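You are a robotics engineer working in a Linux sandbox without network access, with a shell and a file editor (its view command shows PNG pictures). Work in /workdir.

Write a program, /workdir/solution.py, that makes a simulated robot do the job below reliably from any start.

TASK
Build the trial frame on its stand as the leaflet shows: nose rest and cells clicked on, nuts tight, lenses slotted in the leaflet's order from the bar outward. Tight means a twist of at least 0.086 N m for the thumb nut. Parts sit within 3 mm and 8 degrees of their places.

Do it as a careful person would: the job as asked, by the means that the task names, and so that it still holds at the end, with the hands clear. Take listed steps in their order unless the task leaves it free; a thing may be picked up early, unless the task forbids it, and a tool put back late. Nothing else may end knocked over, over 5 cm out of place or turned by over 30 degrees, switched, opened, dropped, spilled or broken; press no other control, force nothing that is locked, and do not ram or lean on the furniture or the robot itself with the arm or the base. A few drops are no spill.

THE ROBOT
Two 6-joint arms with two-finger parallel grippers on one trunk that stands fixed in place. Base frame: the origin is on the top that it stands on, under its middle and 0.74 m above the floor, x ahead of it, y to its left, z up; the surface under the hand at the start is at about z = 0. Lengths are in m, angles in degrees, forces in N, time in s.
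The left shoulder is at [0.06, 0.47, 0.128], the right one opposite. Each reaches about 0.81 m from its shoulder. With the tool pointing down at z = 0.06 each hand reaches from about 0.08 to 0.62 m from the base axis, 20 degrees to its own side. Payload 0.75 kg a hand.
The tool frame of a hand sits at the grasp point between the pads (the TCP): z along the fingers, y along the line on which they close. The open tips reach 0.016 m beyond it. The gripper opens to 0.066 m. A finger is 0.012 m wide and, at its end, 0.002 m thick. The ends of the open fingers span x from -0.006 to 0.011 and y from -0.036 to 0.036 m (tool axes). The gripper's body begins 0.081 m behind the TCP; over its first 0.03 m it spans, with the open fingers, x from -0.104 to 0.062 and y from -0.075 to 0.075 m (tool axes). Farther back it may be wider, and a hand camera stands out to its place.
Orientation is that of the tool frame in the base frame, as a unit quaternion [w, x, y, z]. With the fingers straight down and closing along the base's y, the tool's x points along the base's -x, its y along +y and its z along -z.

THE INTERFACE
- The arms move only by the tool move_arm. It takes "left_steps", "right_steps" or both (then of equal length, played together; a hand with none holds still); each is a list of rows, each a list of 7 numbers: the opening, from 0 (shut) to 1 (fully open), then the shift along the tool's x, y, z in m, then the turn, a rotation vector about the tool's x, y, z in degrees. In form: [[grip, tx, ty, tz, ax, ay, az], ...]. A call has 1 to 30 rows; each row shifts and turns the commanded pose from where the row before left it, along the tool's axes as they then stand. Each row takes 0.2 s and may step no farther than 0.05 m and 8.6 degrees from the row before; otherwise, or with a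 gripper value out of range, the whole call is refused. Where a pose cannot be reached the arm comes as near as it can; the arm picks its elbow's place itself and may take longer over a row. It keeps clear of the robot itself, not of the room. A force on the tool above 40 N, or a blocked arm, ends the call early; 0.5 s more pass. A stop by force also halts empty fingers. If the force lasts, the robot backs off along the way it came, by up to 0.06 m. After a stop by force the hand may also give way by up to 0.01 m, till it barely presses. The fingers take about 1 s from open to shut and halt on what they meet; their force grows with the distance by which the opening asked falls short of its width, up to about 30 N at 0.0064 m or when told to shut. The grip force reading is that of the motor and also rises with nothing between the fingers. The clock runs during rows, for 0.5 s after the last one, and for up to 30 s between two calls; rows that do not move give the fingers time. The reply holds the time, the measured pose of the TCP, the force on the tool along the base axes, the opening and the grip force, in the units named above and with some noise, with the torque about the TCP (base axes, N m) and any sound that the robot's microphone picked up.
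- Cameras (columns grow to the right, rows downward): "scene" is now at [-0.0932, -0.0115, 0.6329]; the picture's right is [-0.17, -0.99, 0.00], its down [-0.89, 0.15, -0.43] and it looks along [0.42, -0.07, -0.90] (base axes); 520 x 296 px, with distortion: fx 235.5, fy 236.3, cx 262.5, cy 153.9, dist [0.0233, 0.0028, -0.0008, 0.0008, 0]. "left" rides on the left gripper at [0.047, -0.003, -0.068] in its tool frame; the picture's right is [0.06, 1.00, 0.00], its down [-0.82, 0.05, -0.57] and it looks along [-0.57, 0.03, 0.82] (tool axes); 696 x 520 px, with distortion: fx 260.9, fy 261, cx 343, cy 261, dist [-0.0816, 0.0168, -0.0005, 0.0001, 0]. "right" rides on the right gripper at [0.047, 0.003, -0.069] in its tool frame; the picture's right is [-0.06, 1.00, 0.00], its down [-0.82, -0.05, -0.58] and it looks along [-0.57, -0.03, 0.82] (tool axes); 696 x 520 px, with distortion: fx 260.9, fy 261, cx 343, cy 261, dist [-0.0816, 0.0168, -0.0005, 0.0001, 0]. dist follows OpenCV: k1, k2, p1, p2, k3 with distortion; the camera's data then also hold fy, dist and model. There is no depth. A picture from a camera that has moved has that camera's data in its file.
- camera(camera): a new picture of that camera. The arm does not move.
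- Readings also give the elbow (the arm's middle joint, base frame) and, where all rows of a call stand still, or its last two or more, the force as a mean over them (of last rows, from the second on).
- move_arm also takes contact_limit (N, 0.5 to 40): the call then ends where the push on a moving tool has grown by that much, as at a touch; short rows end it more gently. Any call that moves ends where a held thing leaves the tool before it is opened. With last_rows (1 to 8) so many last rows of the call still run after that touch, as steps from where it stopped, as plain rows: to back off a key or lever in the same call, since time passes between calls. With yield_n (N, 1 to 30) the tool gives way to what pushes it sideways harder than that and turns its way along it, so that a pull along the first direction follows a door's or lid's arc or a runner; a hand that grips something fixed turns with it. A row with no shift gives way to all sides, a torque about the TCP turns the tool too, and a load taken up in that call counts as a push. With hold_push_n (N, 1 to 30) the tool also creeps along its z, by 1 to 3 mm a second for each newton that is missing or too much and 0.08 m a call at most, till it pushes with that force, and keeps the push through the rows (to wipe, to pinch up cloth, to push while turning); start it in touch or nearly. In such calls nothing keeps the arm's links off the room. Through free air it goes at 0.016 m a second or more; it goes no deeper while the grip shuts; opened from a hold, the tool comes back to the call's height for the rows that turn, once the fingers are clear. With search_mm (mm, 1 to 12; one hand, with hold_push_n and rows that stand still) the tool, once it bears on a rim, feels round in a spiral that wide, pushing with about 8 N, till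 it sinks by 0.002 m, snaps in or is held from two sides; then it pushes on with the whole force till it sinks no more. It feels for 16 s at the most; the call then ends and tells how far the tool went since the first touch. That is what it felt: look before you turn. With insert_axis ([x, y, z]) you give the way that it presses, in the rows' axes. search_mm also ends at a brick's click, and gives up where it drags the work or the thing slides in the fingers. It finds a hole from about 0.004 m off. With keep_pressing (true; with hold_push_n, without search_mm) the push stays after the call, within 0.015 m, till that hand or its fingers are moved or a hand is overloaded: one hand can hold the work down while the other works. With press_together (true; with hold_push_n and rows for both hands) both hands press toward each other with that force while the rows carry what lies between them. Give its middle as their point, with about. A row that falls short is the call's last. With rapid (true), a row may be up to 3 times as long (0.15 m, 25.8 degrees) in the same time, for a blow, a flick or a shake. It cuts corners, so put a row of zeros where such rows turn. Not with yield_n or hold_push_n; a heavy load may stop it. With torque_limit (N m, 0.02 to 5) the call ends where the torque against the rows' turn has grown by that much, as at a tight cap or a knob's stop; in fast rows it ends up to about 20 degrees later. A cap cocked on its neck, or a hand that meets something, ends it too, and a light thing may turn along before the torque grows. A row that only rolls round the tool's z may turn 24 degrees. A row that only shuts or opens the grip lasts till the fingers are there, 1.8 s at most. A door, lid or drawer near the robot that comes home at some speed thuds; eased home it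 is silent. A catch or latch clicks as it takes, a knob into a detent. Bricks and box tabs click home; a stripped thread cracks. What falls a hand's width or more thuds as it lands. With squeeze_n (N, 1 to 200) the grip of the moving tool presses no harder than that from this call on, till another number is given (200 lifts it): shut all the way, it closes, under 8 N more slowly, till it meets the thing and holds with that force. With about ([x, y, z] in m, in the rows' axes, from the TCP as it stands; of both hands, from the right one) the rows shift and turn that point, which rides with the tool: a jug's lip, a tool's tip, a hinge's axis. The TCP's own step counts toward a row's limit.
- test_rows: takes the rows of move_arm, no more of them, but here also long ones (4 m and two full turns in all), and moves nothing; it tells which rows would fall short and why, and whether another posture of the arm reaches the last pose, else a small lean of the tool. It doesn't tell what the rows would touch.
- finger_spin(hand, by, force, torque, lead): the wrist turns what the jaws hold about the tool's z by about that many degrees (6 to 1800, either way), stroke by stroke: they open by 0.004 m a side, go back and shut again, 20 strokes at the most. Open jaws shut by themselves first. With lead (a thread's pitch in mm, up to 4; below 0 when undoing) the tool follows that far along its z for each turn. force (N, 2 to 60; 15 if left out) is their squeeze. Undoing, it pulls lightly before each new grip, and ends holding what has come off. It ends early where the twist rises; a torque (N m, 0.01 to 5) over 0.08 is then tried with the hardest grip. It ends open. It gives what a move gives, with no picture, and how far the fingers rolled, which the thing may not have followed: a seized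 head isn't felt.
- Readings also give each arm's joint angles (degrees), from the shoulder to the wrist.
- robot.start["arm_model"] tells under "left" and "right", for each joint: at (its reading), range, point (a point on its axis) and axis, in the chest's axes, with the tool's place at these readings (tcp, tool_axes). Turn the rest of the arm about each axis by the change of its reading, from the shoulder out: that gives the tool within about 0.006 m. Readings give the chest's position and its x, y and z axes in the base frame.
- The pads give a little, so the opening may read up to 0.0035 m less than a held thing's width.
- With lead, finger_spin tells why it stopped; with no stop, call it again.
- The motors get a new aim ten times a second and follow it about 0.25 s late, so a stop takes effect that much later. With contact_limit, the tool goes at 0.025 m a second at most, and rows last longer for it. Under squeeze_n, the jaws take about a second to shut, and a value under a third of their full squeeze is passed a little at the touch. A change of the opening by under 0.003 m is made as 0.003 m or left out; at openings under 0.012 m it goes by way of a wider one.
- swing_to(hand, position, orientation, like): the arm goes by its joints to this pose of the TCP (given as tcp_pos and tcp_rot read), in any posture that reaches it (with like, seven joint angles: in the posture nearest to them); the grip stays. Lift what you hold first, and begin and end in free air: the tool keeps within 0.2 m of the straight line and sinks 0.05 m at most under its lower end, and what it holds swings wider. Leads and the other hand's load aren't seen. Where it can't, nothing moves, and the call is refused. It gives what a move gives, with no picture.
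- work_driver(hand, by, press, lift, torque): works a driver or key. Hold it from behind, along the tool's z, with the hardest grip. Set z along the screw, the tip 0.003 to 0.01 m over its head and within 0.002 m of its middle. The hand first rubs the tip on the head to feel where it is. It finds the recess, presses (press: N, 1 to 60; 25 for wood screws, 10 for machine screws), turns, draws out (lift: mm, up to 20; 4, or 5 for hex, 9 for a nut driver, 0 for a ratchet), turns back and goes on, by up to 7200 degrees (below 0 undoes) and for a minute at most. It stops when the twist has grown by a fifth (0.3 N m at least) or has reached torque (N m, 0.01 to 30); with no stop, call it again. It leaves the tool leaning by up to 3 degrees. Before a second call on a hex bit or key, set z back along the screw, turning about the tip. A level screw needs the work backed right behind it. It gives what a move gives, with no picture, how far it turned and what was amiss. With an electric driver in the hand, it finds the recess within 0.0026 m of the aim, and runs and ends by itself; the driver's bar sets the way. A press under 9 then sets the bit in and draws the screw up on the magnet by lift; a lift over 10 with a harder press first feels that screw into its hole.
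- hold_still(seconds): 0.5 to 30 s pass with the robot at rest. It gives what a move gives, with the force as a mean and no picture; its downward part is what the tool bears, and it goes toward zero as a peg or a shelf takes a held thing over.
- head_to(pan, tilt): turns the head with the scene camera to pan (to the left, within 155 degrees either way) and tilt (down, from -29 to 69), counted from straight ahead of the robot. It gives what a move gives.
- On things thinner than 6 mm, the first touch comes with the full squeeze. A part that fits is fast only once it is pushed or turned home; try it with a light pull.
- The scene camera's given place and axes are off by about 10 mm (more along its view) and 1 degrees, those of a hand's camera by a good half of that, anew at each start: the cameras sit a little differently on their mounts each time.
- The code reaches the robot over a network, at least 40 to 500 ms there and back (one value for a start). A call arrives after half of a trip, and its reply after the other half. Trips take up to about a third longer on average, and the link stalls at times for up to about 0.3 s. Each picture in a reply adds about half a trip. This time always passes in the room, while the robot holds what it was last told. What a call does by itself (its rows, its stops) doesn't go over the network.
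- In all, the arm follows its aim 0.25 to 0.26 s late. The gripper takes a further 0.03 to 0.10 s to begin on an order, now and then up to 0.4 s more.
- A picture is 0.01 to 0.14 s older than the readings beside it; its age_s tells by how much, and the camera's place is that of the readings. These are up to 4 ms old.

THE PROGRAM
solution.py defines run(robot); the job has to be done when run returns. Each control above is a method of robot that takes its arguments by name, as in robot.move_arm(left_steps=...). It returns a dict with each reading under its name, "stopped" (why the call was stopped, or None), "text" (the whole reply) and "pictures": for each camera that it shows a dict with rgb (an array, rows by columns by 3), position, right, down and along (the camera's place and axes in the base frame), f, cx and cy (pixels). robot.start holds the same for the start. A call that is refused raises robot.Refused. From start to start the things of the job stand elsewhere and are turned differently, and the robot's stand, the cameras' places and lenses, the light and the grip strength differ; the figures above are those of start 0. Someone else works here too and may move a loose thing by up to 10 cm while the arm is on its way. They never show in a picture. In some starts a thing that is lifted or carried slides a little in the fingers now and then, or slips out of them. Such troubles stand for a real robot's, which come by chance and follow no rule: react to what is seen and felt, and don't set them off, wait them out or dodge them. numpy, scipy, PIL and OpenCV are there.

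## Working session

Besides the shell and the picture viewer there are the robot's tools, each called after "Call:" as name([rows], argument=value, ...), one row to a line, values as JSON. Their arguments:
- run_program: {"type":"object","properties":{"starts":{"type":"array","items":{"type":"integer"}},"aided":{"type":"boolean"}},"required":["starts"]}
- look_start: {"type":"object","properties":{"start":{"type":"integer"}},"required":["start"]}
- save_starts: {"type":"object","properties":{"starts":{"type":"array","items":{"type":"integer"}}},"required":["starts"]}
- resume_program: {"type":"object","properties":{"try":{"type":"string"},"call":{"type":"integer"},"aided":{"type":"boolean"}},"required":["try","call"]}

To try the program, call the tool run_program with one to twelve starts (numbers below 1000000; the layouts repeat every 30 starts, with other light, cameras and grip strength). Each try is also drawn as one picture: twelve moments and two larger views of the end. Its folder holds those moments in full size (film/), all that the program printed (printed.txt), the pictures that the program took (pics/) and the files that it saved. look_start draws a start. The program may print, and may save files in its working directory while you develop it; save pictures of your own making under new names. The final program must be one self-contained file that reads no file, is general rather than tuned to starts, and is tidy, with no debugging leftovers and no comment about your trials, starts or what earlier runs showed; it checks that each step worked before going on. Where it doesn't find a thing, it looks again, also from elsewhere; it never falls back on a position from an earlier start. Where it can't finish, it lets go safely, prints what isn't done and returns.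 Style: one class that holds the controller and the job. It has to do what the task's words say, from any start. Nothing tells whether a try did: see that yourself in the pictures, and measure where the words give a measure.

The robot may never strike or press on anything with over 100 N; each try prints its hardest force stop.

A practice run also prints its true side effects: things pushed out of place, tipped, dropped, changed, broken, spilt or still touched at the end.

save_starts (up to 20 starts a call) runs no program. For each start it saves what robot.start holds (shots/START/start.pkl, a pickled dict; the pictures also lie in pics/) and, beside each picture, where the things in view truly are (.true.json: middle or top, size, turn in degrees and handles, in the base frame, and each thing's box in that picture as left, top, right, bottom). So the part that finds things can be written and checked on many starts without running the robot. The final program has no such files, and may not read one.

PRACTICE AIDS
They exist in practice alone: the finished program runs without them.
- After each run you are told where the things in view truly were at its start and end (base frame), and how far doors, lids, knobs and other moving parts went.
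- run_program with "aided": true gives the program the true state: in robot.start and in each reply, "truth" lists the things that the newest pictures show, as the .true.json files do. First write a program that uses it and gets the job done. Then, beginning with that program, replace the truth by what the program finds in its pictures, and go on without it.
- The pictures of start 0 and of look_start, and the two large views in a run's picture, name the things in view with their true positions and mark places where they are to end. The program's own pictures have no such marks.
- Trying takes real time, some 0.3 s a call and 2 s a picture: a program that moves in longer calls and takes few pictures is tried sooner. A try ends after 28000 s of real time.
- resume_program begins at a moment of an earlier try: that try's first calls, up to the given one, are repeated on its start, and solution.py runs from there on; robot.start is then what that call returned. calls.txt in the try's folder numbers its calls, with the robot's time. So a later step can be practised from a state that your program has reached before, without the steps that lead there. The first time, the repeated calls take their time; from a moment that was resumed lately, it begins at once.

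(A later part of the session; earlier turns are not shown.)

```bash
cd /workdir; wc -l src/*.py; cat t5.py; cat src/j_plan.py
```

```text
   232 src/a_geom.py
   104 src/b_models.py
   328 src/c_vision.py
   190 src/d_arms.py
   145 src/e_things.py
   262 src/f_control.py
   167 src/g_look.py
   105 src/h_travel.py
   185 src/i_find.py
   187 src/j_plan.py
   307 src/k_hands.py
    70 src/l_job.py
  2282 total
exec(open('dev.py').read())
exec(open('x_log.py').read())
os.chdir('my')
def lean(T): return round(angle_between(T[:3,2],-EZ))
def rehearse(B):
    out=[]
    for th in B.parts:
        o=th.name.split()[-1][:4] if th.kind!='lens' else th.name[:3]; o+=':'; t=time.time()
        if th.state=='unseen': out.append(o+'UNSEEN'); B.put(th,th.base,B.goal_of(th),'placed'); continue
        for k in range(8):
            try: st=FrameBuilder.plan(B,th)
            except Setback as e: o+='NOWAY'; break
            a=st.args; n='pick' if len(a)==5 else 'hand_over' if a[0] is th else 'lay_down' if st.func==B.lay_down else 'insert'
            if n=='pick':
                arm,_,g,turn,w=a; P=B.place_of(th)@turn; T=P@g.tool; o+=f'{arm.name[0].upper()}{lean(T)}'
            elif n=='hand_over':
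                _,g,P=a; arm=B.other(th.parent); o+=f'>H'
            elif n=='lay_down':
                arm,_,P=a; o+=f'>T{lean(P@inv(th.local))} '; B.lay(th,P); continue
            else:
                arm,_,G,_=a; o+=f'>{lean(B.goal_of(th)@G@inv(th.local))}'+(f'd{G[2,3]:.0f}' if th.kind=='lens' else ''); break
            B.put(th,arm,B.place_of(arm)@inv(g.tool),'held'); th.width=g.width
        B.put(th,th.base,B.place_of(th.base)@th.goal,'placed'); out.append(o+(f'({time.time()-t:.0f}s)' if time.time()-t>4 else ''))
        if th.kind in CLIPS+('nut',):
            try: arm,L=B.stance(th,(0,0,6),TIP*EZ,15.6,4) if th.kind=='nut' else B.stance(th,SEATS[th.kind].tops[0],TIP,0,1); out[-1]+=f'p{lean(L)}'*(lean(L)>0)
            except Setback: out[-1]+='NOSTANCE'
    return ' '.join(out)
if __name__=='__main__':
  for s in [int(a) for a in sys.argv[1:]]:
    B=Logged(Sim(s),open(f'scene{s}.pkl','rb').read()); B.touched=False; [setattr(t,'misses',0) for t in B.things]; print(s,B.stand.local[:2,3].round(),round(yaw_of(B.stand.local)),rehearse(B),flush=True)

    # -- Planning how to hold a part -------------------------------------------------------------

    def obstacles(self, thing, middle):
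        """Points on the other things near a spot."""
        points = np.vstack([carry(self.place_of(other), other.shape.cloud) for other in self.things
                            if other is not thing and other.state not in ('unseen', 'held')])
        return points[np.linalg.norm(points - middle, axis=1) < 260]

    def headroom(self, tool, opening):
        """How far a hand stays above the bench and the plates; the palm is given 6 mm more room."""
        hull = carry(tool, hand_hull(opening))
        floor = np.zeros(len(hull))
        for plate in self.plates:
            over = np.abs(carry(inv(self.place_of(plate)), hull)[:, :2]) < PLATES[plate.name][1]
            floor[over.all(1)] = PLATE_TOP
        return (hull[:, 2] - floor - 6 * (np.arange(len(hull)) < len(PALM.hull))).min()

    def clearance(self, points, tool, narrow, wide):
        """How far a hand stays from some points and from what is under it while it opens from narrow to wide."""
        return min(self.headroom(tool, wide) + 1.2, hand_clearance(carry(inv(tool), points), narrow, wide))

    def posture_cost(self, arm, tools, opening):
        """What it costs to have the tool at some poses, nearness to the joints' limits and to the room counted."""
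        postures = [joints_for(arm.name, tool, arm.errors) for tool in tools]
        leeway = min(map(slack, postures))
        if leeway < 0 or np.abs(postures[-1] - postures[0]).max() > 70:
            return math.inf
        balls = arm_balls(arm.name, postures[0], arm.errors)
        free = self.room_gap(balls)
        if -25 < free < 15:
            cloud = np.pad(carry(tools[0], hand_cloud(opening)), ((0, 0), (0, 1)), constant_values=8)
            free = max(free, min(15, self.room_gap(np.vstack([balls[:-len(HAND_BALLS)], cloud]))))
        return math.inf if free < 0 else max(0, 12 - leeway) ** 2 / 5 + max(0, 25 - free) ** 2 / 12

    def way_down(self, arm, tool, width, points, rooms, height):
        """The cost of bringing a hand straight down to a pose and how wide to open it there; None if it cannot."""
        lean = angle_between(tool[:3, 2], -EZ)
        cost = math.inf if lean > 66 else self.posture_cost(arm, [tool, lifted(tool, height)], width + rooms[-1])
        ways = []
        for room in rooms if cost < math.inf else ():
            wide, clear = min(66, width + room), math.inf
            for z in (0, 7, 16, 30, 50):
                clear = min(clear, self.clearance(points, lifted(tool, z), width, wide))
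                if clear < 0.2:
                    break
            else:
                tight = 5 * max(0, 4 - clear) + 50 * max(0, 1.4 - clear) + (rooms[0] - room) / 2
                ways.append((cost + lean ** 2 / 100 + tight, wide))
            if clear > 2.5:
                break
        return min(ways, default=None)

    def ways_to_pick(self, thing):
        """For each hold (arm, grasp) with which a part can be picked up: its cost and that step."""
        place, ways = self.place_of(thing), {}
        points, own = self.obstacles(thing, place[:3, 3]), carry(place, thing.shape.cloud)
        for arm, grasp, turn in itertools.product(self.arms, grasps_of(thing.model, thing.kind), turns_of(thing.kind)):
            tool = place @ turn @ grasp.tool
            way = abs(tool[2, 1]) < 0.5 and self.way_down(arm, tool, grasp.width, points, (24, 14, 8), 12)
            if way and all(hand_clearance(carry(inv(lifted(tool, z)), own), way[1], way[1]) > 1 for z in (5, 12, 22)):
                cost = way[0] + grasp.cost + 40 * abs(tool[2, 1]) + 40 * thing.failed.count((arm, grasp))
                if cost < ways.get((arm, grasp), (math.inf,))[0]:
                    ways[arm, grasp] = cost, functools.partial(self.pick, arm, thing, grasp, turn, way[1])
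        return ways

    def way_to_fit(self, thing, points, hold):
        """The cost of fitting a part with a hold, and that step; None if it cannot be."""
        (arm, grasp), seat, ways = hold, SEATS[thing.kind], []
        for turn, drop in itertools.product(turns_of(thing.kind), range(seat.drop + 1)):
            tool = self.goal_of(thing) @ lifted(turn, drop) @ grasp.tool
            way = self.way_down(arm, tool, grasp.width, points, (14, 6), seat.entry - drop + 12)
            if way:
                ways.append((way[0] + 8 * drop, functools.partial(self.insert, arm, thing, lifted(turn, drop), way[1])))
        return min(ways, key=lambda way: way[0], default=None)

    def stance(self, thing, spot, key, width, upright):
        """The best arm and pose, in the frame of a part's seat, to put a point of an empty hand on a spot."""
        seat = self.goal_of(thing) @ pose(self.rises(thing).max() * EZ)
        at = carry(seat, spot)
        points, ways = self.obstacles(thing, at), []
        for arm, lean, heading in itertools.product(self.arms, (0, 2, 4, 7, 10, 15, 22), range(0, 360, 20)):
            tool = leaning(arm.name, pose(at, rot((0, 0, heading)) @ DOWN) @ pose(-key), at, lean)
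            way = self.way_down(arm, tool, width, points, (10 * bool(width),), 8)
            if way:
                cost = way[0] + upright * lean + np.abs(joints_for(arm.name, tool, arm.errors) - arm.q).sum() / 30
                ways.append((cost, len(ways), arm, inv(seat) @ tool))
        if not ways:
            raise Setback(f'no hand gets at the {thing.name}')
        return min(ways)[2:]

    def meeting(self, thing, giver, taker):
        """A pose of a part in free air at which two holds can have it at once, with its cost; None if there is none."""
        left, right = (dict((giver, taker))[arm].tool[:3, 2] for arm in self.arms)
        across = unit(right - left)
        ahead = unit(np.cross(across, 0.01 * giver[1].tool[:3, 0] - left - right))
        axes = np.c_[ahead, across, np.cross(ahead, across)]
        found = []
        for roll, pitch, yaw in itertools.product((0, -20, 20, -40, 40), (0, -30, 30, -60, 60), (0, -30, 30)):
            place = pose(MEETING, rot((0, 0, yaw)) @ rot((roll, 0, 0)) @ rot((0, pitch, 0)) @ axes.T) @ pose(-thing.shape.middle)
            cost = (abs(roll) + abs(pitch) + abs(yaw)) / 10
            for arm, grasp in giver, taker:
                tools = [place @ grasp.tool @ pose((0, 0, -back)) for back in (0, STAND_OFF)]
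                low = carry(tools[0], hand_hull(66))[:, 2].min() < CEILING
                cost += math.inf if low or cost == math.inf else self.posture_cost(arm, tools, 66)
            found.append((cost, len(found), place))
            if cost < 5:
                break
        cost, _, place = min(found)
        return None if cost == math.inf else (cost, place)

    def bare_spots(self, thing):
        """Spots of the bench with nothing near, the roomiest first."""
        points = self.obstacles(thing, np.array([230, 0, 0]))[::9, :2]
        spots = level_grid(np.arange(150, 420, 15.0), np.arange(-150, 151, 15.0), 0).reshape(-1, 3)
        room = np.linalg.norm(spots[:, None, :2] - points, axis=2).min(1)
        for plate in self.plates:
            room[np.all(np.abs(carry(inv(self.place_of(plate)), spots)[:, :2]) < PLATES[plate.name][1], 1)] = 0
        room[np.hypot(spots[:, 0] - 230, spots[:, 1]) > 200] = 0
        best = np.argsort(np.abs(spots[:, 1]) / 8 + np.abs(spots[:, 0] - 220) / 8 - np.minimum(room, thing.shape.radius + 60))
        return [spots[k] for k in best if room[k] > thing.shape.radius + 15][:40:8]

    def ways_to_pass(self, thing):
        """A function that gives the cost of going from one hold of a part to another, and that step."""
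        spots = [(spot, self.obstacles(thing, spot)) for spot in self.bare_spots(thing)]

        @functools.cache
        def on_bench(arm, grasp, rest, spot, yaw):
            place = turn_z(yaw, spots[spot][0]) @ rests_for(thing.model, thing.kind, grasp)[rest]
            way = self.way_down(arm, place @ grasp.tool, grasp.width, spots[spot][1], (14,), 12)
            return way[0] if way else math.inf, place

        def way_to_pass(giver, taker):
            apart = 0 if giver[0] is taker[0] else hands_apart(giver[1], taker[1])
            found = apart > 1.5 and self.meeting(thing, giver, taker)
            ways = []
            if found:
                cost = PASSING + found[0] + 1.5 * (8 - apart) ** 2 + 40 * thing.failed.count(taker)
                ways.append((cost, functools.partial(self.hand_over, thing, taker[1], found[1])))
            rests = set.intersection(*(set(rests_for(thing.model, thing.kind, grasp)) for _, grasp in (giver, taker)))
            for where in itertools.product(rests, range(len(spots)), range(0, 360, 30)):
                cost, place = on_bench(*giver, *where)
                if cost < math.inf and (cost := cost + on_bench(*taker, *where)[0]) < math.inf:
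                    ways.append((PASSING + 15 + cost, functools.partial(self.lay_down, giver[0], thing, place)))
                    if cost < 60:
                        break
            return min(ways, key=lambda way: way[0], default=None)

        return way_to_pass

    def plan(self, thing):
        """The first step of the cheapest way to get a part to its place, from hold to hold."""
        points = self.obstacles(thing, self.goal_of(thing)[:3, 3])
        if thing.state == 'held':
            hold = thing.parent, Node(tool=inv(thing.local), width=thing.width, cost=0)
            way = self.way_to_fit(thing, points, hold)
            if way:
                return way[1]
            starts = {hold: (0, None)}
        else:
            starts = self.ways_to_pick(thing)
        holds = list(itertools.product(self.arms, grasps_of(thing.model, thing.kind)))
        ends = {hold: way[0] for hold in holds if (way := self.way_to_fit(thing, points, hold))}
        way_to_pass, queue, reached, order = self.ways_to_pass(thing), [], set(), itertools.count()
        detour = 1.5 * PASSING + min(ends.values(), default=math.inf)

        def enqueue(cost, hold, step, giver=None):
            """With a giver, the cost of passing from that hold is still to be added."""
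            guess = cost + PASSING * bool(giver) + min(ends.get(hold, math.inf), detour)
            heapq.heappush(queue, (guess, next(order), cost, hold, step, giver))

        for hold, (cost, step) in starts.items():
            enqueue(cost, hold, step)
        while queue and ends:
            _, _, cost, hold, step, giver = heapq.heappop(queue)
            if hold in reached:
                continue
            if giver:
                if way := way_to_pass(giver, hold):
                    enqueue(cost + way[0], hold, step or way[1])
            elif ends.get(hold, math.inf) <= detour:
                return step
            else:
                reached.add(hold)
                for taker in holds:
                    enqueue(cost + taker[1].cost, taker, step, hold)
        raise Setback(f'there is no way to get the {thing.name} to its place')
```

```bash
cd /workdir; sleep 45; tail -2 my/o2.txt; ps aux | grep t5.py | head -3; cat src/k_hands.py src/l_job.py
```

```text
21 [283. -38.] -93 bar:R2>0 rest:L19>H>15 cell:L15>15 cell:L15>15 arm:L1>0 arm:L3>H>30 nut:L3>0 nut:L18>15(4s) red:R3>0d8(6s) bla:R3>0d8(7s) yel:R4>0d8(9s) blu:R3>0d8(8s) gre:R4>0d8(8s) whi:R3>0d8(7s)
24 [316.  26.] -29 bar:R1>0 rest:L1>0 cell:L15>15 cell:L1>0 arm:L2>0 arm:L8>0 nut:L1>0 nut:L17>15(4s) red:R4>0d8(7s) bla:R3>0d8(6s) yel:R4>0d8(7s) blu:R3>0d8(6s) gre:R4>0d8(6s) whi:R3>0d8(6s)
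agent     6567  0.0  0.0   4320  2640 ?        S    12:35   0:00 grep t5.py

    # -- Handling the parts ----------------------------------------------------------------------

    def hover(self, arm, tool):
        """Travel to straight above a pose, with the hand and its load over the top of things."""
        height = max(30, CEILING - 10 - carry(tool, self.extent(arm))[:, 2].min())
        self.travel(arm, self.posture(arm, lifted(tool, height)))

    def glide(self, arm, tool, pace=12.0):
        self.follow(arm, self.line_to(arm, tool), pace)

    def back_off(self, arm, direction, distance):
        """Move straight away from something, whatever the commanded pose is."""
        self.move(arm, self.line_to(arm, pose(distance * direction) @ self.place_of(arm)), 10, learn=False)

    def see(self, arm, thing, *others):
        """Look at a part or a plate that has to show, and to be where it was; the hand's load has to show too."""
        def middle():
            return inv(self.place_of(arm)) @ self.place_of(thing) @ pose(thing.shape.middle)

        was = middle()
        view = self.look(arm, thing, *others)
        for wanted in thing, arm.load:
            # A lens in the hand is seen edge on, if at all; the fingers' opening vouches for it.
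            felt = wanted and wanted is arm.load and wanted.kind == 'lens' and abs(arm.opening - arm.bite) < 0.7
            if wanted and wanted not in view.seen and not felt:
                wanted.examined = False
                raise Setback(f'the {wanted.name} does not show')
        shift, turn = np.linalg.norm(np.split(gap(middle(), was), 2), axis=1)
        if thing is not arm.load and (shift > 12 or (turn > 12 and thing.kind != 'nut')):
            raise Setback(f'the {thing.name} has moved')
        return view

    def approach(self, arm, target, along, keys, things, tolerance, aside=np.zeros(3)):
        """Bring the tool exactly to a pose from a little way off, looking first. The target gives that pose."""
        def before(distance, share=0):
            return pose(share * aside - distance * along) @ target()

        for attempt in range(4):
            trim = arm.trim if attempt else np.zeros(6)
            self.glide(arm, before(16, 1), 10)
            if attempt == 0:
                self.see(arm, *things)
            arm.trim = trim
            for distance, share in (12, 0.3), (8.5, 0), (5.5, 0), (2.5, 0), (0, 0):
                self.check(arm, self.inch(arm, before(distance, share), keys.mean(0), along))
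            if np.linalg.norm(self.aside(arm, target(), keys, along), axis=1).max() < tolerance + 0.25 * attempt:
                return
        raise Setback(f'the {arm.name} hand does not come into line')

    def lower(self, arm, tool, key, depth, up=EZ):
        """Go on down to some depth below a pose, or till the hand bears on something or a clip snaps.

        Gives how high above the pose the key point of the tool stays.
        """
        def height(place):
            return (carry(place, key) - carry(tool, key)) @ up

        asked, here = height(links(arm.name, arm.wanted, arm.errors)[-1]), height(self.place_of(arm))
        arm.free, self.touched = arm.force, True
        while here > 0.4 - depth and asked > here - 9 and 'snap' not in self.heard:
            asked -= np.clip(here + depth, 0.8, 3)
            stopped = self.inch(arm, pose(asked * up) @ tool, key, -up)
            last, here = here, height(self.place_of(arm))
            self.note('lower', float(asked), float(here), arm.force, FrameBuilder.aside(self, arm, tool, key[None], up)[0])
            if stopped or ((arm.force - arm.free) @ up > 6 and last - here < 0.8):
                break
        return here

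    def press(self, arm, key, most, travel):
        """Press down ever harder, with no push to the side, till a clip snaps or the hand has sunk by some way."""
        def height():
            return carry(self.place_of(arm), key)[2]

        top = height()
        for _ in range(16):
            spare = most - np.linalg.norm(arm.force)
            if spare < 0 or height() < top - travel or 'snap' in self.heard or not arm.sure:
                break
            more = np.r_[0.5 * (arm.force - arm.free)[:2], -min(4, spare + 1.5)]
            self.send(arm, [arm.aim + yielding(arm.name, arm.q, key, more)])
            self.note('press', float(height() - top), arm.force)

    def take_hold(self, arm, thing, grasp):
        """Shut the fingers on a part, which they turn and centre between them."""
        self.set_grip(arm, 0)
        if not max(0.8, grasp.width - 4.5) < arm.opening < grasp.width + 1.5:
            raise Setback(f'the {thing.name} is not between the fingers as it should be')
        local, pinch = inv(self.place_of(arm)) @ self.place_of(thing), carry(grasp.tool, BITE)
        axis = local[:3, :3] @ grasp.tool[:3, 1]
        turned = rot(unit(np.cross(axis, EY)) * angle_between(axis, EY)) @ local[:3, :3]
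        local = pose(carry(local, pinch) * (1, 0, 1), turned) @ pose(-pinch)
        self.put(thing, arm, self.place_of(arm) @ local, 'held')
        self.loosen(thing, (1, 0.4, 1, 1, 3, 1.5))
        arm.load, arm.bite, thing.width, thing.examined = thing, arm.opening, grasp.width, True

    def let_go(self, arm, opening):
        self.relax(arm)
        arm.load = None
        self.set_grip(arm, opening)
        self.back_off(arm, EZ, 35)

    def pick(self, arm, thing, grasp, turn, opening):
        def target():
            return self.place_of(thing) @ grasp.tool

        self.lay(thing, self.place_of(thing) @ turn)
        thing.failed.append((arm, grasp))
        arm.grip = opening / 66
        self.hover(arm, target())
        self.see(arm, thing)
        self.approach(arm, lambda: lifted(target(), 2), -EZ, BITE[None], [thing], 1.2)
        thing.examined = False
        # Where the fingertips have to come close to the top that the part lies on, they feel for that top.
        spare = self.headroom(target(), opening)
        if self.lower(arm, target(), BITE, 3 if spare < 1 else 0) > 3:
            raise Setback(f'the fingers do not get down beside the {thing.name}')
        self.relax(arm)
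        self.take_hold(arm, thing, grasp)
        self.back_off(arm, EZ, 25)
        self.see(arm, thing)
        thing.failed.pop()

    def hand_over(self, thing, grasp, place):
        giver = thing.parent
        taker = self.other(giver)

        def target():
            return self.place_of(thing) @ grasp.tool

        self.travel(giver, joints_for(giver.name, place @ inv(thing.local), giver.errors))
        self.loosen(thing, CARRIED)
        self.see(giver, thing)
        taker.grip = min(66, grasp.width + 12) / 66
        self.travel(taker, joints_for(taker.name, target() @ pose((0, 0, -STAND_OFF)), taker.errors), beside=True)
        width = thing.width
        try:
            self.see(taker, thing)
            self.glide(taker, target() @ pose((0, 0, -40)))
            self.see(taker, thing)
            self.approach(taker, target, target()[:3, 2], BITE[None], [thing], 1.2)
            self.take_hold(taker, thing, grasp)
        except Setback:
            thing.failed.append((taker, grasp))
            self.set_grip(taker, grasp.width + 12)
            self.back_off(taker, -self.place_of(taker)[:3, 2], STAND_OFF / 2)
            raise
        giver.load = None
        self.set_grip(giver, width + 10)
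        self.back_off(giver, -self.place_of(giver)[:3, 2], STAND_OFF)
        self.see(taker, thing)

    def lay_down(self, arm, thing, place):
        """Put a part down on the bench, to take it anew."""
        def target():
            return place @ inv(thing.local)

        self.hover(arm, target())
        self.loosen(thing, CARRIED)
        self.see(arm, thing)
        self.glide(arm, lifted(target(), 9))
        self.lower(arm, target(), BITE, 4)
        self.lay(thing, place)
        self.let_go(arm, thing.width + 12)
        thing.examined = thing in self.look(arm, thing).seen

    def set_aside(self, arm):
        """Put down on a bare spot, by feel, what a hand holds in a way that is not known."""
        thing, spot = arm.load, self.bare_spots(arm.load)[0]
        self.travel(arm, self.viewpoint(arm, spot, 150, tilts=(9,))[1])
        tool = lifted(self.place_of(arm), 19 - self.place_of(arm)[2, 3])
        self.glide(arm, lifted(tool, min(2 * thing.shape.radius, CEILING - 30)))
        self.lower(arm, tool, BITE, 0)
        self.lose(thing)
        self.let_go(arm, thing.width + 20)

    # -- Fitting the parts -----------------------------------------------------------------------

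    def see_seat(self, arm, thing):
        """Look at the place where a part goes. The bar is free to roll a little in its pockets."""
        bar = self.parts[0]
        if thing is bar:
            self.see(arm, self.stand)
            return
        self.loosen(bar, (0.1, 0.2, 0, 1.5, 0, 0))
        view = self.see(arm, self.stand, thing.base, bar, thing)
        sound = self.seated(bar) if bar in view.seen else self.fit(view, bar).count < 200
        if self.touched and not sound:
            bar.examined = self.touched = False
            raise Setback('the bar is not as it was')

    def rises(self, thing):
        """How high each of the spots on top of a part stands above where it belongs."""
        tops = SEATS[thing.kind].tops
        return (carry(inv(self.goal_of(thing)) @ self.place_of(thing), tops) - tops)[:, 2]

    def seated(self, thing):
        shift, turn = self.misfit(thing, self.place_of(thing))
        return np.linalg.norm(shift) < 2.6 and turn < 7 and self.rises(thing).max() < 2.4

    def expect_seated(self, thing, height):
        self.put(thing, thing.base, self.goal_of(thing) @ pose(height * EZ), 'placed')
        self.loosen(thing, SEATS[thing.kind].play)

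    def insert(self, arm, thing, offset, opening):
        """Bring the part in the hand onto its seat, or to an offset from that, and let it go."""
        seat, beside = SEATS[thing.kind], DITHER[thing.misses % len(DITHER)]
        entry = seat.entry - offset[2, 3]

        def target(height=0.0):
            return self.goal_of(thing) @ pose((*beside, height)) @ offset @ inv(thing.local)

        self.hover(arm, target(entry))
        self.loosen(thing, CARRIED)
        self.see_seat(arm, thing)
        keys, (_, back, up) = carry(thing.local, seat.keys), self.goal_of(thing)[:3, :3].T
        self.approach(arm, lambda: target(entry + 1.5), -up, keys, [self.stand, thing.base], 0.8, seat.behind * back)
        height = self.lower(arm, target(), keys.mean(0), 0 if seat.drop else 3, up)
        if height > seat.catch:
            self.loosen(thing, CARRIED)
            self.look(arm, thing.base)
            height = gap(self.place_of(thing), self.goal_of(thing) @ offset)[:3] @ up
        if height > seat.catch:
            thing.misses += 1
            raise Setback(f'the {thing.name} does not go in')
        over_seat = np.linalg.norm(carry(inv(thing.local), BITE)[:2]) < 5
        if thing.kind in CLIPS and over_seat and angle_between(self.place_of(arm)[:3, 2], -EZ) < 20:
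            self.press(arm, carry(thing.local, (0, 0, 0)), 24, 3.5)
        thing.done = thing.kind in CLIPS and 'snap' in self.heard
        self.expect_seated(thing, 0 if thing.done else seat.left)
        self.let_go(arm, opening)
        self.check_fit(arm, thing)

    def check_fit(self, arm, thing):
        """See how a part sits once the hand has left it."""
        view = self.look(arm, thing.base, thing)
        self.note('sits', thing in view.seen, *self.misfit(thing, self.place_of(thing)), self.rises(thing))
        thing.examined = thing.done or (thing in view.seen and self.in_seat(thing, self.place_of(thing)))
        if thing.examined and thing.kind not in FASTENED and self.seated(thing):
            thing.done = True

    def come_down_on(self, thing, spot, key, width, opening, upright):
        """Bring a point of an empty hand to just above a spot of a part that is on its seat."""
        arm, local = self.stance(thing, spot, key, width, upright)

        def target(height=0.0):
            return self.goal_of(thing) @ pose((height + self.rises(thing).max()) * EZ) @ local

        arm.grip = opening / 66
        self.hover(arm, target())
        self.see_seat(arm, thing)
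        self.approach(arm, lambda: target(3), -EZ, key[None], [self.stand, thing.base, thing], 0.8)
        return arm, target()

    def push_home(self, thing):
        """Press a part down with the shut fingers."""
        rises = self.rises(thing)
        arm, tool = self.come_down_on(thing, SEATS[thing.kind].tops[rises.argmax()], TIP, 0, 0, 1)
        rise = self.rises(thing).max()
        rise += self.lower(arm, tool, TIP, rise + 3.5)
        if thing.kind in CLIPS:
            self.press(arm, TIP, 36, rise + 3)
        thing.done = 'snap' in self.heard if thing.kind in CLIPS else abs(rise) < 2.4 and np.sum(rises > 2.4) < 2
        self.expect_seated(thing, 0)
        self.relax(arm)
        self.back_off(arm, EZ, 35)
        self.check_fit(arm, thing)
        if not thing.done:
            raise Setback(f'the {thing.name} does not go home')

    def roll_range(self, arm):
        """By how much a hand can turn about its own axis, against the clock and with it."""
        def clear(angle):
            q = arm.q - SIDE[arm.name] * angle * np.eye(6)[5]
            return abs(q[5]) < 160 and self.room_gap(self.balls(arm, q)) > 3

        return [max([0, *itertools.takewhile(clear, range(0, 400 * way, 8 * way))], key=abs) for way in (-1, 1)]

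    def twist_on(self, arm):
        """The twist that a hand puts on what it holds, with the clock."""
        return -arm.torque @ links(arm.name, arm.q)[-1][:3, 2]

    def tighten(self, thing):
        """Run a nut down by some strokes with a light grip; once it is down, tighten it with a firm one."""
        arm, tool = self.come_down_on(thing, (0, 0, 6), TIP * EZ, NUT_WIDTH, NUT_WIDTH + 10, 4)
        strokes = np.clip(round(self.rises(thing).max() / 0.58), 1, 3)
        self.lower(arm, tool, TIP * EZ, 0)
        self.relax(arm)
        back, forth = self.roll_range(arm)
        self.roll(arm, NUT_WIDTH + 10, back)
        for _ in range(strokes):
            self.roll(arm, NUT_WIDTH - 2.5, forth - back)
            self.note('stroke', float(forth - back), float(arm.opening), f'{self.twist_on(arm):.3f}', arm.force, (inv(tool) @ self.place_of(arm) @ pose(TIP * EZ))[:3, 3] - TIP * EZ)
            if not NUT_WIDTH - 4 < arm.opening < NUT_WIDTH + 2:
                thing.examined = False
                raise Setback(f'the {thing.name} is not between the fingers')
            self.roll(arm, NUT_WIDTH + 10, back - forth)
        twists = []
        while strokes == 1 and len(twists) < 25 and not thing.done:
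            self.roll(arm, 0, 1.5)
            twists.append(self.twist_on(arm))
            self.note('twist', f'{twists[-1]:.3f}', float(arm.q[5] - arm.aim[5]), float(arm.opening))
            thing.done = sum(twists[-2:]) > 2 * TIGHT
        self.set_grip(arm, NUT_WIDTH + 10)
        self.expect_seated(thing, max(0, self.rises(thing).max() - 0.58 * strokes))
        self.back_off(arm, EZ, 25)
        self.check_fit(arm, thing)

    # -- The job ---------------------------------------------------------------------------------

    def add_parts(self):
        """The parts in the leaflet's order, each with the thing that it goes on and its pose there."""
        sides = (-1, 'left'), (1, 'right')
        bar = self.add_thing('bar', 'bar', self.stand, pose((0, -30, 76)))
        self.add_thing('nose rest', 'nose rest', bar, pose())
        cells = {side: self.add_thing(word + ' cell', 'cell', bar, pose((32 * side, 0, 0))) for side, word in sides}
        for (model, z), (side, word) in itertools.product((('side arm', 0), ('nut', 3)), sides):
            self.add_thing(f'{word} {model}', model, bar, pose((70 * side, 0, z)))
        for slot, side in itertools.product(range(3), cells):
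            name = LENS_ORDER[side][slot] + ' lens'
            self.add_thing(name, name, cells[side], pose((0, -12.4 - 7 * slot, -36.3)))
        return self.things[len(self.plates):]

    def recover(self):
        """After a setback: let go of what is not held properly, and get the hands up and free."""
        for arm in self.arms:
            if arm.load and arm.opening < arm.bite - min(3, arm.bite / 2):
                self.lose(arm.load)
            if arm.load is None and 66 * arm.grip < arm.opening - 0.5:
                self.set_grip(arm, arm.opening + 8)
            path = self.rise(arm, arm.q)
            if len(path) > 1:
                self.move(arm, path, 12, learn=False)

    def review_load(self, arm):
        """Have another look at a part that did not show in the hand, against the bare bench."""
        thing = arm.load
        view = self.look_at(self.bare_spots(thing)[0], 150, arms=[arm])
        thing.examined = view is not None and thing in view.seen
        if not thing.examined:
            self.set_aside(arm)

    def advance(self, thing):
        """Do the next thing that a part needs."""
        holder = next((arm for arm in self.arms if arm.load and arm.load is not thing), None)
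        if not all(plate.examined for plate in self.plates):
            self.survey()
        elif thing.state == 'unseen':
            self.find(thing)
        elif thing.state == 'held' and not thing.examined:
            self.review_load(thing.parent)
        elif not thing.examined:
            self.examine(thing)
        elif holder:
            self.set_aside(holder)
        elif thing.state != 'placed':
            self.plan(thing)()
        elif thing.kind == 'nut':
            self.tighten(thing)
        else:
            self.push_home(thing)

    def work(self):
        """Go on with the first part that is not done, till there is none or one has taken too many steps."""
        while thing := next((part for part in self.parts if not (part.done and part.examined)), None):
            thing.steps, self.heard = thing.steps + 1, ''
            if thing.steps > MOST_STEPS:
                raise Setback(f'the {thing.name} could not be fitted')
            try:
                self.advance(thing)
            except Setback as setback:
                self.note('SETBACK', setback)
                self.recover()

    def build(self):
        self.get_bearings()
        self.work()
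```

```bash
cd /workdir; cat src/e_things.py src/f_control.py
```

```text
# ---------------------------------------------------------------------------
# The job, as the leaflet shows it.
# ---------------------------------------------------------------------------

SHAPES = {'stand': make_shape(stand_solids()), 'parts board': make_shape(parts_board_solids()),
          'lens board': make_shape(lens_board_solids()), 'bar': make_shape(bar_solids()),
          'nose rest': make_shape(nose_rest_solids()), 'cell': make_shape(cell_solids()),
          'side arm': make_shape(side_arm_solids()), 'nut': make_shape(nut_solids())}
# Material and half size of the three flat things that the parts stand on.
PLATES = {'stand': ('teal', (91.7, 79.7)), 'parts board': ('wood', (99.8, 99.8)),
          'lens board': ('wood', (99.8, 99.8))}
# Lenses from the bar outward, for the cells on the left and on the right as seen from the front.
LENS_ORDER = {-1: ('red', 'yellow', 'green'), 1: ('black', 'blue', 'white')}
SHAPES.update({colour + ' lens': make_shape(lens_solids(colour)) for side in LENS_ORDER.values() for colour in side})
# Where the parts are kept: the board and the poses on it.
HOMES = {'bar': ('lens board', [pose((0, 62, 32))]), 'nose rest': ('parts board', [pose((66, -72, 54.3))]),
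         'cell': ('parts board', [pose((55, 12, 70)), pose((55, 78, 70))]),
         'side arm': ('parts board', [pose((-42, -65, 43)), pose((-80, -65, 43))]),
         'nut': ('parts board', [pose((2, -75, PLATE_TOP)), pose((2, -35, PLATE_TOP))])}
HOMES['lens'] = 'lens board', [pose((x, y, 27.3)) for x in (-62, 0, 62) for y in (-8, -68)]
# The directions of each kind of part that can point up when it lies loose.
RESTS = {'bar': [EZ, EY], 'nut': [EZ, -EZ, EY], 'lens': [EY],
         'nose rest': [(0, -0.94, -0.35), (0, 0.9, 0.44), (-0.99, 0, -0.11), (0.99, 0, -0.11)],
         'cell': [EY, (0, 0.85, -0.53), (0, -0.96, 0.28), EZ, (0.91, 0.05, -0.4), (-0.91, 0.05, -0.4)],
         'side arm': [(0, 0.21, 0.98), EX, -EX, -EZ]}
# Those of them in which it is safe to lay the part down for a new grip.
STEADY = {'bar': RESTS['bar'], 'nut': RESTS['nut'], 'lens': [], 'nose rest': RESTS['nose rest'],
          'cell': RESTS['cell'][:3], 'side arm': RESTS['side arm'][:3]}
# Where each kind of part may be pinched: the middle between the fingers, the closing axis, the width and a cost.
PINCHES = {
    'bar': [((x, 0, -4), EY, 9.8, abs(x) / 2) for x in (0, -30, 30)]
           + [((x, 0, -5.9), EZ, 11.8, 15) for x in (-32, 32)],
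    'nose rest': [((x, 0, -1.5), EY, 16.7, abs(x)) for x in (0, -2.5, 2.5)]
                 + [((0, y, 1), EX, 11.8, 5 + abs(y)) for y in (0, -3, 3)] + [((0, 0, 9.5), EX, 10.3, 15)]
                 + [((x, 13, -34), EY, 13.3, 8) for x in (-6, 6)]
                 + [((0, 7.65, -19), EY, 3.3, 12), ((0, 7.65, -19), EX, 5.8, 12), ((0, 13, -38.5), EX, 21.5, 20)],
    'cell': [((0, 0, -1.5), EY, 16.7, 0), ((0, 0, -1), EX, 15.6, 10), ((0, -20, -56), EX, 16.4, 25)]
            + [((0, y, -37), EX, 46.4, 0) for y in (-9, -22)]
            + [((x, -18.5, -39), EY, 25.6, 10) for x in (-20, 20)]
            + [(rot((0, a, 0)) @ (0, -5.5, -20.1) - 35.7 * EZ, rot((0, a, 0)) @ EZ, 6.3, 25) for a in (-42, 42)],
    'side arm': [((0, y, 5.5), EX, 8.8, abs(y - 55) / 3) for y in (35, 55, 90)]
                + [((0, y, 4.9), EZ, 9.4, abs(y - 60) / 3) for y in (35, 60, 88)],
    'nut': [((0, 0, 8.5), EX, 15.6, 0), ((0, 0, 5), EX, 15.6, 5), ((0, 0, 6), EZ, 12, 20)],
    'lens': [((0, 0, 38), EY, 2.7, 0), ((0, 0, 26), EY, 2.7, 10), ((0, 0, -13), EY, 2.7, 20)]
            + [((0, y, 0), EX, 37.7, 10) for y in (-3, 3)]}
# The point of the tool that goes to a pinch's middle, and the middle of the shut fingers' end.
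BITE, TIP = np.array([3.2, 0, 12]), np.array([3.4, 0, 16])


def seat_of(entry, keys, tops, play, behind=0, drop=0, catch=3.0, left=0, heed=(1, 1, 1)):
    """How a kind of part goes in.

    entry: the height at which it meets its seat; keys: its points that have to be in line by then;
    tops: where it can be pressed; play: how it may lie once it is in; behind: how far behind the seat
    it comes down at first; drop: the most that it may be dropped; catch: how high it may stay when
    lowered; left: how high it stays till it is fastened; heed: how much its turn about each axis counts.
    """
    return SimpleNamespace(entry=entry, keys=np.array(keys, float), tops=np.array(tops, float), play=play,
                           behind=behind, drop=drop, catch=catch, left=left, heed=heed)


SEATS = {
    'bar': seat_of(8, [(-70, 0, -12), (70, 0, -12)], [(-55, 0, 0), (55, 0, 0)], (0.6, 0.4, 0.3, 1, 0.2, 0.3),
                   heed=(0.4, 1, 1)),
    'nose rest': seat_of(11, [(-6, 0, -11), (6, 0, -11)], [(0, 0, 11.8)], (1, 0.4, 0.4, 1, 1, 1), 6, catch=4, left=1),
    'cell': seat_of(11, [(-8, 0, -11), (8, 0, -11)], [(0, 0, 4)], (1, 0.4, 0.4, 1, 1, 1), -7, catch=4, left=1),
    'side arm': seat_of(11, [(0, 0, 0), (0, 80, 0)], [(0, 28, 9.6)], (0.6, 0.6, 0.3, 0.4, 1, 0.6)),
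    'nut': seat_of(8, [(0, 0, 0)], [(0, 0, 12)], (0.4, 0.4, 1.5, 2, 2, 0.1), catch=6, left=4.2, heed=(1, 1, 0)),
    'lens': seat_of(15.5, [(-17, 0, -8), (17, 0, -8)], [(0, 0, 40.6)], (0.8, 0.6, 0.4, 1.5, 3, 1.5), -3, drop=10)}
CLIPS = 'nose rest', 'cell'
FASTENED = *CLIPS, 'nut'
MOST_STEPS = 30
# Where a part is aimed beside its seat, after it has not gone in so many times.
DITHER = [(0, 0), (0, 0), (0, 0.9), (0, -0.9), (1.3, 0), (-1.3, 0)]
# The width of a nut, and the twist that the wrist has to read on it: what makes it tight, with a margin, and friction.
NUT_WIDTH, TIGHT = 15.6, 0.2
# The leaflet is a card that leans back from its lower edge; all else on the bench is lower than the ceiling.
LEAFLET_LEAN, LEAFLET_HALF, LEAFLET_HEIGHT = 27, 214, 300
LEAFLET_DRAWINGS = [(153, 38), (25, 42), (-128, 42)] + [(y, z) for y in (153, 52, -50, -151) for z in (124, 212)]
CEILING = 118
# Where the hands pass a part, how far from it the taking hand starts, and the least cost of changing the hold.
MEETING, STAND_OFF, PASSING = (230, 0, 180), 90, 70
# The merit from which a part counts as seen; how far one is looked for around its pose; how it may shift on the way.
PLAIN = 0.3
LEEWAY = {'loose': (6, 6, 1.5, 4, 4, 10), 'held': (4, 1, 4, 3, 15, 3), 'placed': (2, 2, 3, 3, 3, 3)}
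CARRIED = (0.4, 0.1, 0.8, 0.3, 1.5, 0.3)


def leaflet_pose(view):
    """The pose of the leaflet's lower edge, found by its dark drawings on light paper; None if not in view."""
    around = [(-15, 0), (15, 0), (0, -6), (-45, 6), (45, 6), (0, -28)]
    spots = carry(turn_y(LEAFLET_LEAN), [(0, y + dy, z + dz) for y, z in LEAFLET_DRAWINGS for dy, dz in around])
    feet = level_grid(np.arange(340, 640, 5.0), np.arange(-220, 320, 5.0), 0).reshape(-1, 1, 3)
    light, found = np.log(cv2.GaussianBlur(view.grey, (0, 0), 1.5) + 10), []
    for yaw in range(-30, 31, 2):
        pixels = pixels_of(view, feet + spots @ rot((0, 0, yaw)).T)
        level, clear = (sample(image, pixels).reshape(len(feet), -1, 6) for image in (light, view.clear))
        contrast = np.minimum(level[..., 3:].min(2) - level[..., :3].max(2), level[..., 3:].min(2) - level.max(2) + 0.4)
        score = np.mean(ramp(contrast, 0, 0.35) * clear.min(2), 1)
        found.append((score.max(), yaw, score.argmax()))
    score, yaw, k = max(found)
    return turn_z(yaw, feet[k, 0]) if score > 0.35 else None


@functools.cache
def grasps_of(model, kind):
    """The ways to hold a kind of part: poses of the tool in its frame, at every slant about each closing axis."""
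    grasps = []
    for (middle, axis, width, cost), slant, flip in itertools.product(PINCHES[kind], range(0, 360, 15), (1, -1)):
        y, z = flip * axis, rot(slant * axis) @ (EX if axis[1] else EY)
        tool = pose(middle, np.c_[np.cross(y, z), y, z]) @ pose(-BITE)
        if hand_clearance(carry(inv(tool), SHAPES[model].cloud), width + 1.4, width + 8) > 0.2:
            grasps.append(Node(tool=tool, width=width, cost=cost))
    return grasps


def turns_of(kind):
    """The turns that leave a kind of part as it was."""
    return [turn_z(angle) for angle in range(0, 180 if kind == 'nut' else 1, 30)]


@functools.cache
def hands_apart(giver, taker):
    """The least room between a hand that holds a part and one that comes along its own axis to take it."""
    if giver.tool[:3, 2] @ taker.tool[:3, 2] > 0.55:
        return 0.0
    least = 8.0
    for back in (0, 10, 25, 50):
        relative = inv(giver.tool) @ taker.tool @ pose((0, 0, -back))
        least = min(least, hand_clearance(carry(relative, hand_cloud(taker.width + 12)), giver.width, giver.width + 8, 8))
        if least > 0:
            least = min(least, hand_clearance(carry(inv(relative), hand_cloud(giver.width)), taker.width, taker.width + 12, 8))
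        if least <= 0:
            break
    return least


@functools.cache
def rests_for(model, kind, grasp):
    """The resting poses in which a part can be laid on the bench, or taken from it, with a grasp."""
    rests = [resting_pose(SHAPES[model], unit(up)) for up in STEADY[kind]]
    return {k: rest for k, rest in enumerate(rests) if (rest @ grasp.tool)[2, 2] < -0.6
            and abs((rest @ grasp.tool)[2, 1]) < 0.2 and carry(rest @ grasp.tool, hand_hull(grasp.width + 12))[:, 2].min() > 0.6}


class Setback(Exception):
    """A step did not go as planned."""


class FrameBuilder:
    """Builds the trial frame with two arms and their hand cameras."""

    def __init__(self, robot):
        self.robot = robot
        self.cov = np.zeros((0, 0))
        self.things, self.leaflet, self.heard, self.touched = [], pose((455, 0, 0)), '', False
        self.arms = [self.add_arm(hand) for hand in SIDE]
        self.take_readings(robot.start)
        self.stand, self.parts_board, self.lens_board = self.plates = [self.add_thing(name, name) for name in PLATES]
        self.parts = self.add_parts()

    # -- What is known: one filter over the arms' errors and the poses of all things -------------

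    def add_unknowns(self, spread):
        count = len(self.cov)
        self.cov = np.pad(self.cov, (0, len(spread)))
        self.cov[count:, count:] = np.diag(np.square(spread))
        return slice(count, count + len(spread))

    def add_arm(self, hand):
        picture = self.robot.start['pictures'][hand]
        tool = tool_reading(self.robot.start, hand)
        mount = inv(tool) @ camera_reading(picture)
        arm = Node(name=hand, kind='arm', state='free', parent=None, errors=EXACT.copy(), load=None, grip=1.0,
                   at=self.add_unknowns(ERROR_SPREAD), q=joints_for(hand, tool), aim=None, sure=False,
                   way=np.zeros(6), bias=np.zeros((2, 6)), mount=mount, white=grey_level(picture['rgb']),
                   examined=False)
        arm.camera = Node(name=hand + ' camera', kind='camera', parent=arm, local=mount,
                          at=self.add_unknowns((5, 4, 7, 0.4, 0.4, 0.4)))
        return arm

    def add_thing(self, name, model, base=None, goal=None):
        thing = Node(name=name, model=model, kind='lens' if model.endswith(' lens') else model, base=base, goal=goal,
                     shape=SHAPES[model], parent=None, local=None, at=self.add_unknowns(np.zeros(6)), state='unseen',
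                     examined=False, done=False, steps=0, misses=0, last_seen=None, blanks=[], failed=[])
        self.things.append(thing)
        return thing

    def other(self, arm):
        return self.arms[arm is self.arms[0]]

    def place_of(self, node):
        """The pose in the room of an arm's tool, a camera or a thing."""
        if node is None:
            return np.eye(4)
        if node.kind == 'arm':
            return links(node.name, node.q, node.errors)[-1]
        return self.place_of(node.parent) @ node.local

    def motion_of(self, node):
        """How a node moves in the room with each of the filter's unknowns."""
        out = np.zeros((6, len(self.cov)))
        while node is not None:
            out[:, node.at] = (error_jacobian(node.name, node.q, node.errors) if node.kind == 'arm'
                               else adjoint(self.place_of(node)))
            node = node.parent
        return out

    def relative_motion(self, thing, node):
        """The same for a thing as seen from a node, along the thing's own axes."""
        return adjoint(inv(self.place_of(thing))) @ (self.motion_of(thing) - self.motion_of(node))

    def put(self, thing, parent, place, state):
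        """Forget where a thing was and take it to be about there."""
        thing.parent, thing.local, thing.state = parent, inv(self.place_of(parent)) @ place, state
        self.cov[thing.at] = self.cov[:, thing.at] = 0

    def attach(self, thing, parent, state):
        """From now on the thing moves with another parent."""
        change = np.eye(len(self.cov))
        change[thing.at] = self.relative_motion(thing, parent)
        thing.local = inv(self.place_of(parent)) @ self.place_of(thing)
        thing.parent, thing.state, self.cov = parent, state, change @ self.cov @ change.T

    def doubt(self, thing, spread, place):
        """Covariance for spreads about a thing's middle, along the tool's axes, its seat's or the room's."""
        axes = thing.local if thing.state == 'held' else np.eye(4) if thing.state == 'placed' else place
        return scatter(pose(thing.shape.middle, axes[:3, :3].T), spread)

    def loosen(self, thing, spread):
        self.cov[thing.at, thing.at] += self.doubt(thing, spread, self.place_of(thing))

    def fuse(self, thing, camera, fit, floor, gate):
        """Update the filter with a fitted pose, unless that is too far from what the filter expects."""
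        wanted = inv(self.place_of(camera)) @ fit.place

        def miss():
            return twist(inv(self.place_of(thing)) @ self.place_of(camera) @ wanted)

        jacobian = self.relative_motion(thing, camera)
        spread = self.cov @ jacobian.T
        prior = jacobian @ spread + 1e-6 * np.eye(6)
        blunt = np.linalg.inv(np.eye(6) + fit.information @ floor)
        information = blunt @ fit.information
        gain = np.linalg.inv(np.eye(6) + information @ prior)
        shift = prior @ gain @ (information @ miss() + blunt @ fit.pull)
        left_over = miss() - shift
        fit.surprise = shift @ np.linalg.solve(prior, shift) + left_over @ information @ left_over
        if fit.surprise > gate:
            return False
        for _ in range(2):
            step = spread @ np.linalg.solve(prior, miss() - left_over)
            for arm in self.arms:
                arm.errors = arm.errors + step[arm.at]
            for node in [arm.camera for arm in self.arms] + self.things:
                if node.local is not None:
                    node.local = stepped(node.local, step[node.at])
        self.cov = self.cov - spread @ gain @ information @ spread.T
        self.cov = (self.cov + self.cov.T) / 2
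        return True

    def set_joints(self, arm, q):
        """Take new joint readings; the tool's own small error fades as the posture changes."""
        kept = math.exp(-np.linalg.norm(q - arm.q) / 60)
        tool = np.arange(arm.at.stop - 6, arm.at.stop)
        arm.q, arm.errors = q, np.r_[arm.errors[:-6], arm.errors[-6:] * kept]
        self.cov[tool] *= kept
        self.cov[:, tool] *= kept
        self.cov[tool, tool] += (1 - kept ** 2 + 0.002) * ERROR_SPREAD[-6:] ** 2

    def take_readings(self, reply):
        for arm in self.arms:
            self.set_joints(arm, joint_reading(reply, arm.name))
            arm.opening = reply[arm.name + '_opening'] * 1000
            arm.force, arm.torque = (np.array(reply[arm.name + key]) for key in ('_ft_force', '_torque'))
        self.heard += reply.get('text', '')
        return reply

    # -- Moving ----------------------------------------------------------------------------------

    def call(self, control, **arguments):
        try:
            return self.take_readings(getattr(self.robot, control)(**arguments))
        except self.robot.Refused as refusal:
            raise Setback(f'{control} was refused: {refusal}') from refusal

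    def lead(self, arm, q):
        """The aim that brings the joints to q."""
        return q + drag(q, arm.way) + arm.bias[(arm.way > 0) * 1, range(6)]

    def posture(self, arm, tool):
        """The joints for a pose of the tool. To reach farther, the hand leans about its fingertips or its load."""
        pivot = carry(tool @ arm.load.local, arm.load.shape.middle) if arm.load else carry(tool, BITE)
        for lean in np.arange(0, 30, 0.5):
            q = joints_for(arm.name, leaning(arm.name, tool, pivot, lean), arm.errors)
            if q[2] >= LOWEST[2] and q[4] <= HIGHEST[4]:
                break
        return np.clip(q, LOWEST, HIGHEST)

    def anchor(self, arm):
        """Set the commanded pose anew, which rows can only change but not tell."""
        aim = self.lead(arm, self.posture(arm, self.place_of(arm)))
        tool = links(arm.name, aim)[-1]
        x, y, z, w = Rotation.from_matrix(tool[:3, :3]).as_quat()
        self.call('swing_to', hand=arm.name, position=(tool[:3, 3] / 1000).tolist(), orientation=[w, x, y, z],
                  like=np.insert(aim, 2, 0).tolist())
        arm.aim, arm.sure = aim, True

    def send(self, arm, aims, **options):
        """Play joint aims as rows; gives the reason if the arm was stopped."""
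        frames = [links(arm.name, arm.aim)[-1]]
        for aim in aims:
            start, end = frames[-1], links(arm.name, aim)[-1]
            step = gap(end, start)
            count = 1 + int(max(np.linalg.norm(step[:3]) / 49, np.linalg.norm(step[3:]) / 8.5))
            frames += [between(start, end, (k + 1) / count) for k in range(count)]
        for first in range(0, len(frames) - 1, 30):
            part = frames[first:first + 31]
            rows = [[arm.grip, *(twist(inv(a) @ b) / (1000, 1000, 1000, 1, 1, 1)).tolist()]
                    for a, b in zip(part, part[1:])]
            reply = self.call('move_arm', **{arm.name + '_steps': rows}, **options)
            if reply['stopped']:
                arm.aim, arm.sure = arm.q, False
                return reply['stopped']
        arm.aim = aims[-1]
        return None

    def move(self, arm, path, pace=32.0, learn=True, **options):
        """Take the joints along a path, at most pace millimetres a row, easing in and out."""
        path = np.array([arm.q, *path])
        tools = [links(arm.name, q)[-1] for q in path]
        steps = np.array([gap(b, a) for a, b in zip(tools, tools[1:])])
        cost = np.max([np.linalg.norm(steps[:, :3], axis=1), np.linalg.norm(steps[:, 3:], axis=1) * 4.2,
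                       np.abs(np.diff(path, axis=0)).max(1) * 3], 0)
        done = np.r_[0, np.cumsum(cost + 1e-6)]
        count = int(done[-1] / pace + min(2.9, 1 + done[-1] / 8))
        speed = np.minimum(1, np.minimum(np.arange(1, count + 1) / 2, np.arange(count, 0, -1) / 4))
        marks = np.cumsum(speed) / speed.sum() * done[-1]
        aims, last, stride = [], arm.q, np.zeros(6)
        for q in np.array([np.interp(marks, done, joint) for joint in path.T]).T:
            way = np.where(np.abs(q - last) > 0.02, np.sign(q - last), arm.way)
            stride = np.where(way == arm.way, stride, 0) + np.abs(q - last)
            arm.way, last = way, q
            aims.append(self.lead(arm, q))
        stopped = self.send(arm, aims, **options)
        arm.wanted, arm.trim = path[-1], np.zeros(6)
        if learn and not stopped:
            miss = (arm.aim - self.lead(arm, arm.q)) * (stride > 0.6)
            if np.abs(miss).max() > 1.2:
                arm.sure = False
            else:
                forward = (arm.way > 0) * 1
                arm.bias[forward, range(6)] += 0.3 * miss
                arm.bias[1 - forward, range(6)] += 0.15 * miss
        arm.offset = arm.bias[(arm.way > 0) * 1, range(6)]
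        return stopped

    def inch(self, arm, tool, key, along):
        """One short stage of an approach along a direction; gives the reason if the arm was stopped.

        It makes up for what the last stage missed at a key point of the tool.
        """
        def joints(place):
            return self.posture(arm, place @ pose(-key))

        here, last, goal = (place @ pose(key) for place in (
            self.place_of(arm), links(arm.name, arm.wanted, arm.errors)[-1], tool))
        shift, turn = np.split(gap(last, here), 2)
        miss = np.r_[shift - 0.7 * along * (shift @ along), along * (turn @ along)]
        arm.trim = arm.trim + 0.5 * miss
        arm.way = np.clip((joints(nudge(here, miss + gap(goal, last))) - arm.q) / 0.08, -1, 1)
        start, end = joints(nudge(last, arm.trim)), joints(nudge(goal, arm.trim))
        arm.wanted = joints(goal)
        return self.send(arm, [q + drag(q, arm.way) + arm.offset for q in ((start + 2 * end) / 3, end)])

    def roll(self, arm, opening, angle):
        """Set the grip and then turn the hand about its own axis."""
        arm.grip, count = opening / 66, 1 + int(abs(angle) / 23.9)
        rows = [[arm.grip, 0, 0, 0, 0, 0, turn] for turn in [0] + [angle / count] * count]
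        stopped = self.call('move_arm', **{arm.name + '_steps': rows})['stopped']
        arm.aim = arm.aim - SIDE[arm.name] * angle * np.eye(6)[5]
        if stopped:
            arm.aim, arm.sure = arm.q, False
        self.check(arm, stopped)

    def relax(self, arm):
        """Take the push off a hand, so that it stays where it is when it lets go."""
        arm.way, arm.wanted, arm.trim = arm.way / 2, arm.q, np.zeros(6)
        self.send(arm, [arm.q + drag(arm.q, arm.way) + arm.offset])

    def set_grip(self, arm, opening):
        arm.grip = min(1.0, opening / 66)
        self.send(arm, [arm.aim])

    def line_to(self, arm, tool):
        """The joint path that takes the tool straight to a pose."""
        start = self.place_of(arm)
        count = 1 + int(np.linalg.norm(gap(tool, start) * (1, 1, 1, 2, 2, 2)) / 8)
        return [self.posture(arm, between(start, tool, (k + 1) / count)) for k in range(count)]

    def aside(self, arm, tool, points, along):
        """How far points that ride with the tool are beside their places, across a direction."""
        miss = carry(tool, points) - carry(self.place_of(arm), points)
        return miss - np.outer(miss @ along, along)
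```

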